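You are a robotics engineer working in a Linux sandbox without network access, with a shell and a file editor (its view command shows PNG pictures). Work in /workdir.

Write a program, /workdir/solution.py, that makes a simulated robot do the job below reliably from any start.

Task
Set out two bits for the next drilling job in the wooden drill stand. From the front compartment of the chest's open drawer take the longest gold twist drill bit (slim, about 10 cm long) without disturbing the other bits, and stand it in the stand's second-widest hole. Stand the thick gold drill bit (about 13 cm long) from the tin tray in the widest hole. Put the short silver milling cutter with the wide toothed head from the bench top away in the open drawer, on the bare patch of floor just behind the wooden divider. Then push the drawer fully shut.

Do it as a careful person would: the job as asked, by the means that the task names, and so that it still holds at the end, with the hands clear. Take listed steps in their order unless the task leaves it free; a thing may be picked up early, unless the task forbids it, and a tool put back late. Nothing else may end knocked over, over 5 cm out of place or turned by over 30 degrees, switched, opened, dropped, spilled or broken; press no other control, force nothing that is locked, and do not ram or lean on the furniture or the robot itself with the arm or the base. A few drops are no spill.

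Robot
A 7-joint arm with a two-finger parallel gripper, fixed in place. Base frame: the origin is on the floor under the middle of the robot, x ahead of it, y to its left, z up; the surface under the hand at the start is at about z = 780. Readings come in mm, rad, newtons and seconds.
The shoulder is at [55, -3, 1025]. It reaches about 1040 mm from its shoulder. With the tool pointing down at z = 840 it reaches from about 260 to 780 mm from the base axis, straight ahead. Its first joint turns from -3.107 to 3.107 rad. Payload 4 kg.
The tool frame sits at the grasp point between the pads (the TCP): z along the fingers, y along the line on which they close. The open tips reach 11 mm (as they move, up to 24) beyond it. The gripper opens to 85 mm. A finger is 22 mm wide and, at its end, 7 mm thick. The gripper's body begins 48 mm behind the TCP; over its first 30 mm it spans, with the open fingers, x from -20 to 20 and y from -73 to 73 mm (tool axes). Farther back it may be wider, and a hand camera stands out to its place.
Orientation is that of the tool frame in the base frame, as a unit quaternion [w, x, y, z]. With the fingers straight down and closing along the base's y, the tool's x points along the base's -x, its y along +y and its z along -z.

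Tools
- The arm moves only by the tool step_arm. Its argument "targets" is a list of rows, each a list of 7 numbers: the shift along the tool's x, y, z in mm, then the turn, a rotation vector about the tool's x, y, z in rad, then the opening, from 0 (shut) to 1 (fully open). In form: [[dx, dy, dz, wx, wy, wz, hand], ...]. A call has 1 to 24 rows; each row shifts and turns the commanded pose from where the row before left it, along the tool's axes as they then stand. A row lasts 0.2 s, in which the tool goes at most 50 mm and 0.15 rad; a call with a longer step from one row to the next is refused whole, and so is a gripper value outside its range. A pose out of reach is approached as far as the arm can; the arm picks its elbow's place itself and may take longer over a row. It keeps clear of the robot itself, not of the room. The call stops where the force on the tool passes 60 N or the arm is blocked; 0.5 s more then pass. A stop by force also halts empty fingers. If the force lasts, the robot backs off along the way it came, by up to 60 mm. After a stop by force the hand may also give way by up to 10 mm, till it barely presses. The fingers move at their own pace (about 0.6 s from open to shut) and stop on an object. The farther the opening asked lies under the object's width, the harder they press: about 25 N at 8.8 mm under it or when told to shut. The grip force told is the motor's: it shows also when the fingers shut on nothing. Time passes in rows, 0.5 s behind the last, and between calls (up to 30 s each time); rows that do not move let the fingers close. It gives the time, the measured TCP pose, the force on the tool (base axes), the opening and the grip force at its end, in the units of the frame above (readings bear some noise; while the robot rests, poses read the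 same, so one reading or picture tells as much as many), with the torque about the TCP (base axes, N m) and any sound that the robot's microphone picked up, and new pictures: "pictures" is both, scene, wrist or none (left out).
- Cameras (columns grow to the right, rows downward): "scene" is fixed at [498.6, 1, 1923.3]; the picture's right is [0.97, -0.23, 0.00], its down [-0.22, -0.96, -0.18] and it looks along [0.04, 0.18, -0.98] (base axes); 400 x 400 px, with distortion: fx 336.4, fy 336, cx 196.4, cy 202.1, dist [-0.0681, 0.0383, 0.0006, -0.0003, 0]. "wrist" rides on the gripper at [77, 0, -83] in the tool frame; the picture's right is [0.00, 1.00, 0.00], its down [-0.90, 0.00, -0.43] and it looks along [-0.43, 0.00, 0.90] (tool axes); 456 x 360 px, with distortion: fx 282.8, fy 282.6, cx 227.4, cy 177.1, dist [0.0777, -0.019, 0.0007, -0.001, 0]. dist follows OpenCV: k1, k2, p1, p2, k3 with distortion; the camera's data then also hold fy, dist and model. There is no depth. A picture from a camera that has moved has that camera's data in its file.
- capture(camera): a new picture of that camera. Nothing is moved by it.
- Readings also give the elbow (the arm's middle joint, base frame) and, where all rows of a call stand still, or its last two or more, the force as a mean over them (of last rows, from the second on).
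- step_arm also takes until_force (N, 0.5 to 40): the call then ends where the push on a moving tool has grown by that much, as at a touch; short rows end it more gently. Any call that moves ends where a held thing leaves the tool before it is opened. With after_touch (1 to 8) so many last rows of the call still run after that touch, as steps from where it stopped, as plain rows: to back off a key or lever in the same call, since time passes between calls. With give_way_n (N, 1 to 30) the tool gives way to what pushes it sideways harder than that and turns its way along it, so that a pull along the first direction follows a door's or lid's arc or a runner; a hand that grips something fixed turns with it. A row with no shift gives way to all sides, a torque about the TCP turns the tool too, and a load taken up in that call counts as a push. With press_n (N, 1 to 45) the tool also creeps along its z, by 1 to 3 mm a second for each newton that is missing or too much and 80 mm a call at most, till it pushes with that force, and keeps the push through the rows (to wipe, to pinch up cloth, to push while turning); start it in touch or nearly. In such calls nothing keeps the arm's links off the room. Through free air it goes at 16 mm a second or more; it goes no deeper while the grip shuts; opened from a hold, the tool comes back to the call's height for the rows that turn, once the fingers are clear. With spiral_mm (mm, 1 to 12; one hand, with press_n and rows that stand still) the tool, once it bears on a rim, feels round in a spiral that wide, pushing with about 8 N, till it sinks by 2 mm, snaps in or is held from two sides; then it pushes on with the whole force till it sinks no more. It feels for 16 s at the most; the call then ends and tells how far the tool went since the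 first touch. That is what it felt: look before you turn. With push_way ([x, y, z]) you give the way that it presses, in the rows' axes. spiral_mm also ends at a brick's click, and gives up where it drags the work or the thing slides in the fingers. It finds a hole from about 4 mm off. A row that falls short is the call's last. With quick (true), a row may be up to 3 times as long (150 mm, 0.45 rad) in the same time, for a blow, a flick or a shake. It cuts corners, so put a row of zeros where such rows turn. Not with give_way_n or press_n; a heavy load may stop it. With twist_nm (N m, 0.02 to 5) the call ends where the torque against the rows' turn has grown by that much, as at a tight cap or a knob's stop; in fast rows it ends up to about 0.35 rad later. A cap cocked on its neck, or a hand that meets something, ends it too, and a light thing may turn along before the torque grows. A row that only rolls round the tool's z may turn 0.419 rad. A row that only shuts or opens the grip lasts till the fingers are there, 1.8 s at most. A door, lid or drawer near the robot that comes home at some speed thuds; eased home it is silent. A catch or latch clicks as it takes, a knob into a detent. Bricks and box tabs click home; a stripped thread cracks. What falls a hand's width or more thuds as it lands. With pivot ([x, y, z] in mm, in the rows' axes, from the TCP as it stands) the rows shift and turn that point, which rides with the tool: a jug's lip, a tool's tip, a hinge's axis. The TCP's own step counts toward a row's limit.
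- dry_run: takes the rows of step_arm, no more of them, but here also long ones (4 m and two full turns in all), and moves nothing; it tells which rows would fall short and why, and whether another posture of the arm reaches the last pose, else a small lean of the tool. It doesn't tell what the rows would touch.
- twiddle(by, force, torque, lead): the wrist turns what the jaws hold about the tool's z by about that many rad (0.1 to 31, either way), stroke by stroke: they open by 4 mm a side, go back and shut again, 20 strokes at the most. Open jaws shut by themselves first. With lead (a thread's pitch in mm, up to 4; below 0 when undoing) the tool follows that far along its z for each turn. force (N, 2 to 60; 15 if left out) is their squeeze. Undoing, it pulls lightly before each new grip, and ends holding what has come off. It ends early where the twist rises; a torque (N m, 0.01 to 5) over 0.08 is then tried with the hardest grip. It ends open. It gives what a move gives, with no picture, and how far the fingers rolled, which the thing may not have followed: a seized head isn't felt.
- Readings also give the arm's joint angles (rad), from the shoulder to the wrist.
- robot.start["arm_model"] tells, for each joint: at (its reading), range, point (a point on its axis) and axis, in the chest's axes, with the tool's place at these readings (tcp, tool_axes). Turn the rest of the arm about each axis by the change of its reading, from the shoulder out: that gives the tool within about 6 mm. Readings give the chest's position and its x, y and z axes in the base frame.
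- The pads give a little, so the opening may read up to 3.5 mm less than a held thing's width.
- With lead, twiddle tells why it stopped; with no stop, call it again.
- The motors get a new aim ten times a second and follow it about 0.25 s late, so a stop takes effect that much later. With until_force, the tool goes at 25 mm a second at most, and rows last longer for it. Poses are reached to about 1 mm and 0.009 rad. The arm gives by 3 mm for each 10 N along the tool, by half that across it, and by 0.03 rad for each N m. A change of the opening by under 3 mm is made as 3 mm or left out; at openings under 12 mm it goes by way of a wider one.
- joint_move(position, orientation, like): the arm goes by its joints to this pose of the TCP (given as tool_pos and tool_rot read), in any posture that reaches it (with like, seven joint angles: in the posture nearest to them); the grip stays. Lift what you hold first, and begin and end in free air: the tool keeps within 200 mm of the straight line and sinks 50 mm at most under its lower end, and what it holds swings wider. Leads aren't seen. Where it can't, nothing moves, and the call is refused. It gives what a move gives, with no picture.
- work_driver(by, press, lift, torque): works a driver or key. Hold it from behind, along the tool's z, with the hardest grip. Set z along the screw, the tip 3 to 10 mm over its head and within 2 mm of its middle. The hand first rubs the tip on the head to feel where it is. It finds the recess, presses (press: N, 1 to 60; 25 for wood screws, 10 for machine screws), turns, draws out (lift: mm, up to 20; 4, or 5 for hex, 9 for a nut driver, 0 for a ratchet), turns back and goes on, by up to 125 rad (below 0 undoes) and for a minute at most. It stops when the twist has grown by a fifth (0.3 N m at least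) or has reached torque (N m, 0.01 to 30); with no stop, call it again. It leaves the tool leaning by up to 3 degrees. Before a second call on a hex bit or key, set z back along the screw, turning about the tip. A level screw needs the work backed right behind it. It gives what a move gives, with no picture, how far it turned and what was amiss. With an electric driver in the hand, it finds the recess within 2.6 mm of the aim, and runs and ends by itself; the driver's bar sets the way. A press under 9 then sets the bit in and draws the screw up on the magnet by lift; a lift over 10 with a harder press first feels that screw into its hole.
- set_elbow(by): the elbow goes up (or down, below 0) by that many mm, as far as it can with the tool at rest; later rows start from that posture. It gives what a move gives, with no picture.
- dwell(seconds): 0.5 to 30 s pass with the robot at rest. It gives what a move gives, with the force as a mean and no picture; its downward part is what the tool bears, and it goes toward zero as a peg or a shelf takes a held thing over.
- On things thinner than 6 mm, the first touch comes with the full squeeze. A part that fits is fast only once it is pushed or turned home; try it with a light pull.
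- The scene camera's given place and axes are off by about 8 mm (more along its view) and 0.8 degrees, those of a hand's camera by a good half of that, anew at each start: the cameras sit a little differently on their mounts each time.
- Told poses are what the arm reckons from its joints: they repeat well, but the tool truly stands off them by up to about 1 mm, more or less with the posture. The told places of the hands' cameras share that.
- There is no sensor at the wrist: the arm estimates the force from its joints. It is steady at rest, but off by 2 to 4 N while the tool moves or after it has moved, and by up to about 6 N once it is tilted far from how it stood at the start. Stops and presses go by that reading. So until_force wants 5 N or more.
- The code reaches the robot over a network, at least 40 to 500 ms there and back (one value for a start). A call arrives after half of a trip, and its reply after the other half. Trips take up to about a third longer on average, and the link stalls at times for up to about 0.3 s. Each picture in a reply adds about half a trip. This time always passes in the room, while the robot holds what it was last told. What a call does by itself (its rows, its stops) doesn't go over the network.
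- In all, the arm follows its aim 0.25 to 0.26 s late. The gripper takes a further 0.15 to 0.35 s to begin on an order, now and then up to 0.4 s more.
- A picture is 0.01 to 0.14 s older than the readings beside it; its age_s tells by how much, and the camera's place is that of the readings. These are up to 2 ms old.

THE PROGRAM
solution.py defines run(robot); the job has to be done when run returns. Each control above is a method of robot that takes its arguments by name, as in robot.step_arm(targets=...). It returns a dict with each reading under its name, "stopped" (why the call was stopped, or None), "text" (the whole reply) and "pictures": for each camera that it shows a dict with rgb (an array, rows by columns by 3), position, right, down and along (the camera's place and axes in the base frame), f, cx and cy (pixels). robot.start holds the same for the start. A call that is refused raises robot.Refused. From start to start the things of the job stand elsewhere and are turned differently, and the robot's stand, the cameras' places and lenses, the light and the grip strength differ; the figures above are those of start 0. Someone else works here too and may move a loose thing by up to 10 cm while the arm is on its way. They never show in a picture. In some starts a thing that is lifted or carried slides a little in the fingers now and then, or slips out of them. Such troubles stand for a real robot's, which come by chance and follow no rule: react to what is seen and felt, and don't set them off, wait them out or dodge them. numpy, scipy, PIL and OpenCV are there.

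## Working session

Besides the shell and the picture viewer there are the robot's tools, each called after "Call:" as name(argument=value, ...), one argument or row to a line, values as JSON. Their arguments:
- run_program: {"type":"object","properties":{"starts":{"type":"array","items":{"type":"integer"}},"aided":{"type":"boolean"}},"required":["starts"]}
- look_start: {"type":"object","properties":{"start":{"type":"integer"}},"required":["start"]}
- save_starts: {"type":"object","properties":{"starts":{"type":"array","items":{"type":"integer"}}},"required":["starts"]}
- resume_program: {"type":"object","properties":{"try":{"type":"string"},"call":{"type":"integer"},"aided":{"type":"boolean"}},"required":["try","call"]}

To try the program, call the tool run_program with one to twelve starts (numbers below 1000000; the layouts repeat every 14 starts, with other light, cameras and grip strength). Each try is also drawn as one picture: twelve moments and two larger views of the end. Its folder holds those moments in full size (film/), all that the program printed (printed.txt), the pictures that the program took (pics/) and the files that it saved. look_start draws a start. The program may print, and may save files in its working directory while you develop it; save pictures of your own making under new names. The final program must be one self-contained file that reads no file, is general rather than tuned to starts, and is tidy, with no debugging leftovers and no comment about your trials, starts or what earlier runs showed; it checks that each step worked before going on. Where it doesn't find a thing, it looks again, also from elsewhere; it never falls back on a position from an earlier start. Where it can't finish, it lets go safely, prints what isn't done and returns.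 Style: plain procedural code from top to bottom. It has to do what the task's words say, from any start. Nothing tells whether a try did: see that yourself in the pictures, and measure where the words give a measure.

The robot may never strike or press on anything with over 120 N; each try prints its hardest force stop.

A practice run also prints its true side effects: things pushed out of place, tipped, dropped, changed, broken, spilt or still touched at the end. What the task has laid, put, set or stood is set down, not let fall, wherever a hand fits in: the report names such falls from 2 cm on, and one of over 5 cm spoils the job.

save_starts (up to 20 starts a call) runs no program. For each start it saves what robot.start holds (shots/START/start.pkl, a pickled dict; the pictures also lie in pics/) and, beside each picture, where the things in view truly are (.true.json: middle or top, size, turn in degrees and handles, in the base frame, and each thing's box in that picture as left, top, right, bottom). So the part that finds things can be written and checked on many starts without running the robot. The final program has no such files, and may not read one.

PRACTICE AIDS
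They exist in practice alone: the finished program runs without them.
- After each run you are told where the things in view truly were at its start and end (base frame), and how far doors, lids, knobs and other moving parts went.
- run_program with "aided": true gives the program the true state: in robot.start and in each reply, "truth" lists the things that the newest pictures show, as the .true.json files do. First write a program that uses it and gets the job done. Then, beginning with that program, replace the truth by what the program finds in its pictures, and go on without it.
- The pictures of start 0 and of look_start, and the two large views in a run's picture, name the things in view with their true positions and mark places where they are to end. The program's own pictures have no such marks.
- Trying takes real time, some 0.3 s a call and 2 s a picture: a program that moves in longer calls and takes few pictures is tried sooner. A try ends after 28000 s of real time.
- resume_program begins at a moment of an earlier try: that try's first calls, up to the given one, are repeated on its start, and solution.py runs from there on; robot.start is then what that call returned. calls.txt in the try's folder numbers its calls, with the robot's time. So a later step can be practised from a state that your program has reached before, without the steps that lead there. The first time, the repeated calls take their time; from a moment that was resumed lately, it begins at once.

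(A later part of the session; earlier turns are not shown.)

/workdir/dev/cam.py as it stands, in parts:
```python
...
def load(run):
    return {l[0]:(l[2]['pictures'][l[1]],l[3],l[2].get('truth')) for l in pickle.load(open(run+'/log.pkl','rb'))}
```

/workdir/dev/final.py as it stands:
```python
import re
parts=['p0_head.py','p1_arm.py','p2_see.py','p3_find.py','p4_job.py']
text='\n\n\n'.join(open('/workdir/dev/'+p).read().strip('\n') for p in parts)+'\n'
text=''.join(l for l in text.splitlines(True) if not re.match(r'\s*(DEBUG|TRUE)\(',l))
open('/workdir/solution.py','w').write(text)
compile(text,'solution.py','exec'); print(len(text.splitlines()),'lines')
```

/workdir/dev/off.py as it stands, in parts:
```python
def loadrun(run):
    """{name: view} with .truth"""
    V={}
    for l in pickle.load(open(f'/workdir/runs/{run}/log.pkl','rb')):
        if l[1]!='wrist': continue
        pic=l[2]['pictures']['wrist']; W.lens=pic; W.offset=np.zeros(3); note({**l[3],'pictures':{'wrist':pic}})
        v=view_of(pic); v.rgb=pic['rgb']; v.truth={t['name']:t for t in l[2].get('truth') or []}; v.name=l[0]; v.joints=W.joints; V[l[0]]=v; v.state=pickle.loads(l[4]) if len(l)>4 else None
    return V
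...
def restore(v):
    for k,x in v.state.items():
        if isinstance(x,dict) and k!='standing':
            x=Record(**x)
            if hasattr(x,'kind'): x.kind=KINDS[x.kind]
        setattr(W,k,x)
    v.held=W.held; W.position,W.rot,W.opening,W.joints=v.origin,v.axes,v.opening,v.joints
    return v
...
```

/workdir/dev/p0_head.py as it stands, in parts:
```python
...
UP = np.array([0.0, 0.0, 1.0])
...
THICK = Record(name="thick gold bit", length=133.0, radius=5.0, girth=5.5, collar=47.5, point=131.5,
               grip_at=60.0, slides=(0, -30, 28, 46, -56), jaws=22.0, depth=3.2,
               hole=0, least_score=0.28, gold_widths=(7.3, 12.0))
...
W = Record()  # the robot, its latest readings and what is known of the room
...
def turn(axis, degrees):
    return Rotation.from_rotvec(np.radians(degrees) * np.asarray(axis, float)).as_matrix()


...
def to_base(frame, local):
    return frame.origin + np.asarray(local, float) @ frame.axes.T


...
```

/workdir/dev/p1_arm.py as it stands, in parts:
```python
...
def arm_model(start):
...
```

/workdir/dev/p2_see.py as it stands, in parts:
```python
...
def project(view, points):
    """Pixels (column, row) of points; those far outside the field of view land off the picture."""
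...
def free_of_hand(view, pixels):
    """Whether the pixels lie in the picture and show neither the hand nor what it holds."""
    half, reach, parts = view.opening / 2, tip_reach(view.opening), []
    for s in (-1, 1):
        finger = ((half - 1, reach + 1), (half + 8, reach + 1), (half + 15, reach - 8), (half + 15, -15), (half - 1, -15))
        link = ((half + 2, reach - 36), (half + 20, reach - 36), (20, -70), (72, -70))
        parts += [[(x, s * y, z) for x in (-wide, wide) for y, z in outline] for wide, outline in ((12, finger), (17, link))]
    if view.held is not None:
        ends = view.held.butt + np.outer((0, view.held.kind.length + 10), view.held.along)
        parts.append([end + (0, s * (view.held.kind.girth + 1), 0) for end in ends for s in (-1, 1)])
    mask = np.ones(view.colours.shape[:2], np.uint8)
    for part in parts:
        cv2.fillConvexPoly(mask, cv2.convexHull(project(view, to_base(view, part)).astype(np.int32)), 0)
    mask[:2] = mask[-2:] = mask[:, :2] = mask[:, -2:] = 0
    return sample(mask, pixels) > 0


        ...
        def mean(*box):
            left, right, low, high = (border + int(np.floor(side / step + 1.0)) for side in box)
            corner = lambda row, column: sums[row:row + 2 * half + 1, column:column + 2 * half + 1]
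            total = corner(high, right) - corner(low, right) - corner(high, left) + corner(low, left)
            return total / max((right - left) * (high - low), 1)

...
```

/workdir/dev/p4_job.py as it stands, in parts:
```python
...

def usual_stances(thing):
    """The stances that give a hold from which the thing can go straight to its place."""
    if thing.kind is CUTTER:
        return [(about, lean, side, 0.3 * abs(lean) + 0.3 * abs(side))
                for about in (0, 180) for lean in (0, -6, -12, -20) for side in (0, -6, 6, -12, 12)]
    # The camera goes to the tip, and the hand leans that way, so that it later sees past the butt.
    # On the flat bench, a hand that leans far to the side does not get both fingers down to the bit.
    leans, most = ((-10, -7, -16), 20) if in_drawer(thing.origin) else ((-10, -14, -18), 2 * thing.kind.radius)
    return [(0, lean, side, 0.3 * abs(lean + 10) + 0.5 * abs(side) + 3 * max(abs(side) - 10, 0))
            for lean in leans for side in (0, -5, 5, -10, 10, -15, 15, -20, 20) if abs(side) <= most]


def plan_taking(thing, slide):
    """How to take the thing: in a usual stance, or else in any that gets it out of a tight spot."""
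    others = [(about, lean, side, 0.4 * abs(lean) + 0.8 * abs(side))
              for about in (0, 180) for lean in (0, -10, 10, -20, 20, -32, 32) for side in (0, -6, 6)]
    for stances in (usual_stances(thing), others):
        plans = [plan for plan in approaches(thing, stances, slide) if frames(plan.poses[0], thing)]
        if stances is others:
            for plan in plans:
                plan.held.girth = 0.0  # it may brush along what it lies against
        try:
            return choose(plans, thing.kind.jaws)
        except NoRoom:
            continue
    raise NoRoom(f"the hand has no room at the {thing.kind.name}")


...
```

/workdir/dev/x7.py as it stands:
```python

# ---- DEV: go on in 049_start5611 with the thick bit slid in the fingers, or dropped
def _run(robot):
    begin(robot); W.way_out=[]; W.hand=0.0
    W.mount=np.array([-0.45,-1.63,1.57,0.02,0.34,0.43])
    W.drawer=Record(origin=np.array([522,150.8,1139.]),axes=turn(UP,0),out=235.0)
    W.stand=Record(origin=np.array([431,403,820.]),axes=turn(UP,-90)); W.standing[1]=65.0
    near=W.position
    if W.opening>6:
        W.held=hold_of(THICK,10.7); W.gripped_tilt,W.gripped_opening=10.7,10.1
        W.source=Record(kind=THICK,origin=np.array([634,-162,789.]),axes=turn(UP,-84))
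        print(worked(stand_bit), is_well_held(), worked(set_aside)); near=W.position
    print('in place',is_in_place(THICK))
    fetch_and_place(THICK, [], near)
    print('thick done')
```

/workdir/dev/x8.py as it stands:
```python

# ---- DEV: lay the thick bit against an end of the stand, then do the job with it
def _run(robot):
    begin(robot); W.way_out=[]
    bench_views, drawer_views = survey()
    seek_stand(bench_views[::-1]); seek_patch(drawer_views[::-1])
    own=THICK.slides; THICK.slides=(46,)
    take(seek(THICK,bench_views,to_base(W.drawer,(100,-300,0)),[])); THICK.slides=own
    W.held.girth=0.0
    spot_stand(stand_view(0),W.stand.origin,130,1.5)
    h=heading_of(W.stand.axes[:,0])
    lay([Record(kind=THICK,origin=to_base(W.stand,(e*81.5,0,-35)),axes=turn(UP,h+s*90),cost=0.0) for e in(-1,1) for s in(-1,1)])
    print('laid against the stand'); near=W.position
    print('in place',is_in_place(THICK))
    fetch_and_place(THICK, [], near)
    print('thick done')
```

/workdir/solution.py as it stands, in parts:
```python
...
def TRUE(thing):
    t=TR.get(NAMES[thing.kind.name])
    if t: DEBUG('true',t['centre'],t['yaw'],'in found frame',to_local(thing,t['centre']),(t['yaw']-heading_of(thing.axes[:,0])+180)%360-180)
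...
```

```bash
cd /workdir; python3 - <<'E'
def sub(f,a,b):
    t=open(f).read(); assert t.count(a)==1,(f,a,t.count(a)); open(f,'w').write(t.replace(a,b))
sub('dev/p2_see.py',"mask = np.ones(view.colours.shape[:2], np.uint8)",'mask = np.ones(W.lens["rgb"].shape[:2], np.uint8)')
sub('dev/p4_job.py','''def usual_stances(thing):''','''def hidden_share(pose, thing):
    """How much of the thing the open fingers hide from the camera in this pose."""
    view = Record(origin=pose[0], axes=pose[1], opening=thing.kind.jaws, held=None)
    points = to_base(thing, np.linspace(-0.5, 0.5, 12)[:, None] * (thing.kind.length, 0, 0))
    return 1 - free_of_hand(view, project(view, points)).mean()


def usual_stances(thing):''')
sub('dev/p4_job.py','''                plan.held.girth = 0.0  # it may brush along what it lies against
''','''                plan.held.girth = 0.0  # it may brush along what it lies against
                plan.cost += 40 * hidden_share(plan.poses[0], thing)
''')
E
cat > dev/t44.py <<'E'
import time
V=loadrun('055_start5605'); v=V['13_low_view']; restore(v)
st=pickle.load(open('/workdir/shots/7000/start.pkl','rb')); W.arm=arm_model(st)
W.held=None; W.opening=22
def test(kind,origin,heading,slides):
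    thing=Record(kind=kind,origin=np.array(origin,float),axes=turn(UP,heading))
    for s in slides:
        t=time.time()
        try:
            p=plan_taking(thing,s); print(kind.name,origin,heading,s,'ok',vars(p.style),round(p.room,1),hidden_share(p.poses[0],thing),round(time.time()-t,1))
        except NoRoom as e: print(kind.name,origin,heading,s,'NO',round(time.time()-t,1))
test(THICK,(477.9,491.3,787),77,(46,-56))
E
dev/o.sh t44.py; dev/build.sh p0_head.py p1_arm.py p2_see.py p3_find.py p4_job.py dbg.py x8.py
```

```text
thick gold bit (477.9, 491.3, 787) 77 46 ok {'slide': 46, 'about': 180, 'lean': 10, 'side': 6, 'shift': array([-40.  ,   0.02,   0.  ]), 'unlean': 0, 'cost': np.float64(9.200152639685356)} 0.1 0.0 0.6
thick gold bit (477.9, 491.3, 787) 77 -56 ok {'slide': -56, 'about': 0, 'lean': -10, 'side': -10, 'shift': array([0., 0., 0.]), 'unlean': 12, 'cost': np.float64(5.36)} 2.0 0.0 0.5
1755 ../solution.py
```

Call:
run_program(
  starts=[5605,5604],
  aided=true,
)

```text
start 5605: the program ran to its end; ended at 285 s after 144 calls; force stops 0; side effects: none; picture: runs/056_start5605/film.png
truly, at the start (base frame, mm): 6.8 mm twist drill bit middle [556.0, 311.0, 1015.0], turned -42.0 degrees; 8 mm hole of the drill stand top [367.0, 515.0, 790.0], turned 167.0 degrees; used 10 mm twist drill bit middle [584.0, -62.0, 789.0], turned -84.0 degrees; 10 mm hole of the drill stand top [338.0, 521.0, 790.0], turned 167.0 degrees; T-slot mill middle [355.0, 193.0, 788.0], turned -115.0 degrees; drill drawer back compartment top [672.0, 222.0, 1005.0], turned -90.0 degrees; drill drawer middle [639.0, 250.0, 1051.0], slid to 232.0 (shut 0.0, open 285.0); wooden cap middle [618.0, 162.0, 1017.0], turned 34.0 degrees; end mill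 middle [580.0, 275.0, 1010.0], turned 10.0 degrees; wooden tube middle [618.0, 228.0, 1016.0], turned 34.0 degrees; 3.5 mm twist drill bit middle [566.0, 315.0, 1007.0], turned 10.0 degrees; 5.5 mm twist drill bit middle [570.0, 328.0, 1008.0], turned 9.0 degrees; 9 mm twist drill bit middle [573.0, 339.0, 1015.0], turned -22.0 degrees; centre drill middle [597.0, 310.0, 1010.0], turned 11.0 degrees; 5.5 mm twist drill bit middle [569.0, 350.0, 1008.0], turned 4.0 degrees; rusty lathe tool bit middle [697.0, 154.0, 1009.0], turned -3.0 degrees
truly, at the end (base frame, mm): 6.8 mm twist drill bit middle [556.0, 311.0, 1015.0], turned -42.0 degrees; 8 mm hole of the drill stand top [367.0, 514.0, 790.0], turned 167.0 degrees; used 10 mm twist drill bit middle [337.0, 521.0, 856.0], turned 167.0 degrees; 10 mm hole of the drill stand top [337.0, 521.0, 790.0], turned 167.0 degrees; T-slot mill middle [355.0, 193.0, 788.0], turned -115.0 degrees; drill drawer middle [639.0, 250.0, 1051.0], slid to 232.0 (shut 0.0, open 285.0); 5 mm twist drill bit middle [425.0, 501.0, 833.0], turned 113.0 degrees; drill stand middle [396.0, 507.0, 800.0], turned 167.0 degrees; 4 mm twist drill bit middle [454.0, 494.0, 827.0], turned 167.0 degrees; flat steel bar middle [485.0, 750.0, 782.0], turned -85.0 degrees; 5.5 mm twist drill bit middle [569.0, 350.0, 1008.0], turned 4.0 degrees; 9 mm twist drill bit middle [573.0, 339.0, 1015.0], turned -22.0 degrees; 5.5 mm twist drill bit middle [570.0, 328.0, 1008.0], turned 9.0 degrees; 3.5 mm twist drill bit middle [566.0, 315.0, 1007.0], turned 10.0 degrees; digital caliper middle [620.0, 545.0, 784.0], turned -90.0 degrees; centre drill middle [597.0, 310.0, 1010.0], turned 11.0 degrees
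truly, parts that move: drill drawer slides from 0 (shut) to 285 (open) mm: 232 at the start, 232 to 232 on the way, 232 at the end; left eye shield turns from 0 (shut) to 95 (open) degrees: -0 at the start, -0 to -0 on the way, -0 at the end; left tool rest slides from 0 (shut) to 14 (open) mm: 0 at the start, 0 to 0 on the way, 0 at the end; left tool rest knob turns from 0 (shut) to 90 (open) degrees: 0 at the start, 0 to 0 on the way, 0 at the end; caliper slider slides from 0 (shut) to 140 (open) mm: 0 at the start, 0 to 0 on the way, 0 at the end; parts scale tare button slides from 0 (shut) to 2 (open) mm: -0 at the start, -0 to -0 on the way, -0 at the end
 failed because the hand has no room at the thick gold bit.
A try failed because the thick gold bit is not where it seemed to be.
A grip failed because the hand has no room at the thick gold bit.
A grip failed because the hand has no room at the thick gold bit.
A grip failed because the hand has no room at the thick gold bit.
A grip failed because the fingers missed the thick gold bit.
thick done

start 5604: the program ran to its end; ended at 247 s after 115 calls; force stops 0; side effects: none; picture: runs/056_start5604/film.png
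truly, at the start (base frame, mm): 6.8 mm twist drill bit middle [556.0, 261.0, 1015.0], turned -42.0 degrees; 8 mm hole of the drill stand top [351.0, 463.0, 790.0], turned 173.0 degrees; used 10 mm twist drill bit middle [584.0, -112.0, 789.0], turned -84.0 degrees; 10 mm hole of the drill stand top [321.0, 467.0, 790.0], turned 173.0 degrees; T-slot mill middle [417.0, 162.0, 788.0], turned -113.0 degrees; drill drawer back compartment top [672.0, 172.0, 1005.0], turned -90.0 degrees; drill drawer middle [639.0, 200.0, 1051.0], slid to 232.0 (shut 0.0, open 285.0); spotting drill middle [548.0, 126.0, 1009.0], turned 4.0 degrees; end mill middle [562.0, 115.0, 1007.0], turned 8.0 degrees; thread tap middle [593.0, 105.0, 1007.0], turned 9.0 degrees; spotting drill middle [567.0, 137.0, 1009.0], turned -1.0 degrees; thread tap middle [592.0, 115.0, 1007.0], turned 9.0 degrees; countersink middle [598.0, 111.0, 1007.0], turned 9.0 degrees; stub drill bit middle [560.0, 162.0, 1013.0], turned 7.0 degrees; transfer punch middle [571.0, 151.0, 1006.0], turned -171.0 degrees; wooden cap middle [618.0, 112.0, 1017.0], turned 34.0 degrees
truly, at the end (base frame, mm): 6.8 mm twist drill bit middle [556.0, 261.0, 1015.0], turned -42.0 degrees; 8 mm hole of the drill stand top [352.0, 465.0, 790.0], turned 173.0 degrees; used 10 mm twist drill bit middle [322.0, 469.0, 856.0], turned 173.0 degrees; 10 mm hole of the drill stand top [322.0, 469.0, 790.0], turned 173.0 degrees; T-slot mill middle [417.0, 162.0, 788.0], turned -113.0 degrees; drill drawer back compartment top [672.0, 172.0, 1005.0], turned -90.0 degrees; drill drawer middle [639.0, 200.0, 1051.0], slid to 232.0 (shut 0.0, open 285.0); 5 mm twist drill bit middle [411.0, 458.0, 833.0], turned 118.0 degrees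; drill stand middle [382.0, 461.0, 800.0], turned 173.0 degrees; 4 mm twist drill bit middle [441.0, 454.0, 827.0], turned 173.0 degrees; flat steel bar middle [485.0, 700.0, 782.0], turned -85.0 degrees; 4.5 mm twist drill bit middle [568.0, 316.0, 1007.0], turned 1.0 degrees; 5 mm twist drill bit middle [567.0, 307.0, 1007.0], turned 1.0 degrees; 5.5 mm twist drill bit middle [569.0, 300.0, 1008.0], turned 4.0 degrees; 4 mm twist drill bit middle [572.0, 290.0, 1007.0], turned 7.0 degrees; 5.5 mm twist drill bit middle [568.0, 284.0, 1008.0], turned 9.0 degrees
truly, parts that move: drill drawer slides from 0 (shut) to 285 (open) mm: 232 at the start, 232 to 232 on the way, 232 at the end; left eye shield turns from 0 (shut) to 95 (open) degrees: -0 at the start, -0 to -0 on the way, -0 at the end; left tool rest slides from 0 (shut) to 14 (open) mm: 0 at the start, 0 to 0 on the way, 0 at the end; left tool rest knob turns from 0 (shut) to 90 (open) degrees: 0 at the start, 0 to 0 on the way, 0 at the end; caliper slider slides from 0 (shut) to 140 (open) mm: 0 at the start, 0 to 0 on the way, 0 at the end; parts scale tare button slides from 0 (shut) to 2 (open) mm: -0 at the start, -0 to -0 on the way, -0 at the end
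laid against the stand
in place False
A grip failed because the hand has no room at the thick gold bit.
A grip failed because the hand has no room at the thick gold bit.
A grip failed because the hand has no room at the thick gold bit.
thick done
```

```bash
cd /workdir; sed -i 's/is_well_held(), worked(set_aside))/is_well_held(), W.held is not None and worked(set_aside))/' dev/x7.py; dev/build.sh p0_head.py p1_arm.py p2_see.py p3_find.py p4_job.py dbg.py x7.py
```

```text
1754 ../solution.py
```

Call:
resume_program(
  try="049_start5611",
  call=70,
)

```text
start 5611: the program ran to its end; ended at 282 s after 71 calls; force stops 0; side effects: none; picture: runs/057_start5611/film.png
truly, at the start (base frame, mm): 6.8 mm twist drill bit middle [606.0, 211.0, 1015.0], turned -42.0 degrees; 8 mm hole of the drill stand top [430.0, 370.0, 790.0], turned -90.0 degrees; used 10 mm twist drill bit middle [634.0, -162.0, 789.0], turned -84.0 degrees; 10 mm hole of the drill stand top [430.0, 340.0, 790.0], turned -90.0 degrees; T-slot mill middle [480.0, 85.0, 788.0], turned -121.0 degrees; drill drawer back compartment top [722.0, 122.0, 1005.0], turned -90.0 degrees; drill drawer middle [689.0, 150.0, 1051.0], slid to 232.0 (shut 0.0, open 285.0); 5 mm twist drill bit middle [430.0, 430.0, 833.0], turned -142.0 degrees
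truly, at the end (base frame, mm): 6.8 mm twist drill bit middle [429.0, 372.0, 837.0], turned 176.0 degrees; 8 mm hole of the drill stand top [431.0, 371.0, 790.0], turned -90.0 degrees; used 10 mm twist drill bit middle [431.0, 342.0, 856.0], turned -95.0 degrees; 10 mm hole of the drill stand top [431.0, 341.0, 790.0], turned -90.0 degrees; T-slot mill middle [480.0, 85.0, 788.0], turned -121.0 degrees; drill drawer back compartment top [722.0, 122.0, 1005.0], turned -90.0 degrees; drill drawer middle [689.0, 150.0, 1051.0], slid to 232.0 (shut 0.0, open 285.0); 5 mm twist drill bit middle [431.0, 432.0, 833.0], turned -144.0 degrees; drill stand middle [431.0, 401.0, 800.0], turned -90.0 degrees; 4 mm twist drill bit middle [430.0, 462.0, 827.0], turned -95.0 degrees; corner rounding mill middle [618.0, 159.0, 1012.0], turned 11.0 degrees; end mill middle [630.0, 175.0, 1010.0], turned 10.0 degrees; centre drill middle [648.0, 207.0, 1008.0], turned 14.0 degrees; stub drill bit middle [610.0, 112.0, 1013.0], turned 7.0 degrees; spotting drill middle [617.0, 87.0, 1009.0], turned -1.0 degrees; centre drill middle [636.0, 96.0, 1008.0], turned 2.0 degrees
truly, parts that move: drill drawer slides from 0 (shut) to 285 (open) mm: 232 at the start, 232 to 232 on the way, 232 at the end; parts scale tare button slides from 0 (shut) to 2 (open) mm: -0 at the start, -0 to -0 on the way, -0 at the end; caliper slider slides from 0 (shut) to 140 (open) mm: 0 at the start, 0 to 0 on the way, 0 at the end
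A try failed because the bit has slid to the ends of the fingers.
False False True
in place False
thick done
```

```bash
cd /workdir; python3 dev/final.py; cat > dev/lint.py <<'E'
import ast,re,builtins
src=open('/workdir/solution.py').read(); tree=ast.parse(src)
defs=set()
for n in tree.body:
    if isinstance(n,(ast.FunctionDef,ast.ClassDef)): defs.add(n.name)
    elif isinstance(n,ast.Assign):
        for t in n.targets:
            for x in ast.walk(t):
                if isinstance(x,ast.Name): defs.add(x.id)
    elif isinstance(n,(ast.Import,ast.ImportFrom)):
        for a in n.names: defs.add((a.asname or a.name).split('.')[0])
used=[x.id for x in ast.walk(tree) if isinstance(x,ast.Name) and isinstance(x.ctx,ast.Load)]
print('unused top-level',[d for d in defs if d not in used])
for f in tree.body:
    if isinstance(f,ast.FunctionDef):
        st={x.id for x in ast.walk(f) if isinstance(x,ast.Name) and isinstance(x.ctx,ast.Store)}|{a.arg for x in ast.walk(f) if isinstance(x,ast.arguments) for a in x.args+([x.vararg] if x.vararg else [])+([x.kwarg] if x.kwarg else [])}|{x.name for x in ast.walk(f) if isinstance(x,ast.FunctionDef) and x is not f}|{x.name for x in ast.walk(f) if isinstance(x,ast.ExceptHandler) and x.name}
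        ld={x.id for x in ast.walk(f) if isinstance(x,ast.Name) and isinstance(x.ctx,ast.Load)}
        u=[s for s in st if s not in ld and s!='_']; m=[l for l in ld if l not in st and l not in defs and not hasattr(builtins,l)]; sh=[s for s in st if s in defs]
        if u or m or sh: print(f.name,'unused',u,'missing',m,'shadow',sh)
print(re.findall(r'DEBUG|TRUE|truth|open\(|pickle|start \d',src), max(map(len,src.splitlines())))
E
python3 dev/lint.py; cp solution.py dev/final_v4.py; diff dev/final_v3.py dev/final_v4.py
```

```text
1674 lines
unused top-level ['run']
[] 128
45c45
<               grip_at=55.0, slides=(0, -22, 22), jaws=17.0, depth=3.5,
---
>               grip_at=55.0, slides=(0, -22, 22, 42, -30), jaws=17.0, depth=3.5,
48c48
<                grip_at=60.0, slides=(0, -30, 28), jaws=22.0, depth=3.2,
---
>                grip_at=60.0, slides=(0, -30, 28, 46, -56), jaws=22.0, depth=3.2,
201c201
<         balls += [(*(held.butt + s * held.along), held.kind.girth) for s in np.linspace(0, held.kind.length, 12)]
---
>         balls += [(*(held.butt + s * held.along), held.girth) for s in np.linspace(0, held.kind.length, 12)]
401a402,406
> def is_loose():
>     """Whether the fingers have closed further since they gripped, as they do when a thing slides out to their very ends."""
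>     return W.opening < W.gripped_opening - 0.4
> 
> 
528c533
<     mask = np.ones(view.colours.shape[:2], np.uint8)
---
>     mask = np.ones(W.lens["rgb"].shape[:2], np.uint8)
932c937,938
<     return Record(kind=kind, tilt=tilt, slide=slide, along=along, butt=crossing - (kind.grip_at - slide) * along)
---
>     butt = crossing - (kind.grip_at - slide) * along
>     return Record(kind=kind, girth=kind.girth, tilt=tilt, slide=slide, along=along, butt=butt)
1198a1205,1211
> def hidden_share(pose, thing):
>     """How much of the thing the open fingers hide from the camera in this pose."""
>     view = Record(origin=pose[0], axes=pose[1], opening=thing.kind.jaws, held=None)
>     points = to_base(thing, np.linspace(-0.5, 0.5, 12)[:, None] * (thing.kind.length, 0, 0))
>     return 1 - free_of_hand(view, project(view, points)).mean()
> 
> 
1215a1229,1233
>         plans = [plan for plan in approaches(thing, stances, slide) if frames(plan.poses[0], thing)]
>         if stances is others:
>             for plan in plans:
>                 plan.held.girth = 0.0  # it may brush along what it lies against
>                 plan.cost += 40 * hidden_share(plan.poses[0], thing)
1217c1235
<             return choose([plan for plan in approaches(thing, stances, slide) if frames(plan.poses[0], thing)], thing.kind.jaws)
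---
>             return choose(plans, thing.kind.jaws)
1288c1306
<     W.gripped_tilt = W.held.tilt
---
>     W.gripped_tilt, W.gripped_opening = W.held.tilt, W.opening
1394a1413,1417
> def check_grip():
>     if is_loose():
>         raise Failed("the bit has slid to the ends of the fingers")
> 
> 
1397a1421
>     check_grip()
1403a1428
>     check_grip()
1589c1614,1616
<     return held is not None and (held.kind is CUTTER or abs(held.slide) < 15 and 0 < held.tilt < 27 and held.along[0] > 0)
---
>     if held is None or held.kind is CUTTER:
>         return held is not None
>     return abs(held.slide) < 15 and 0 < held.tilt < 27 and held.along[0] > 0 and not is_loose()
```

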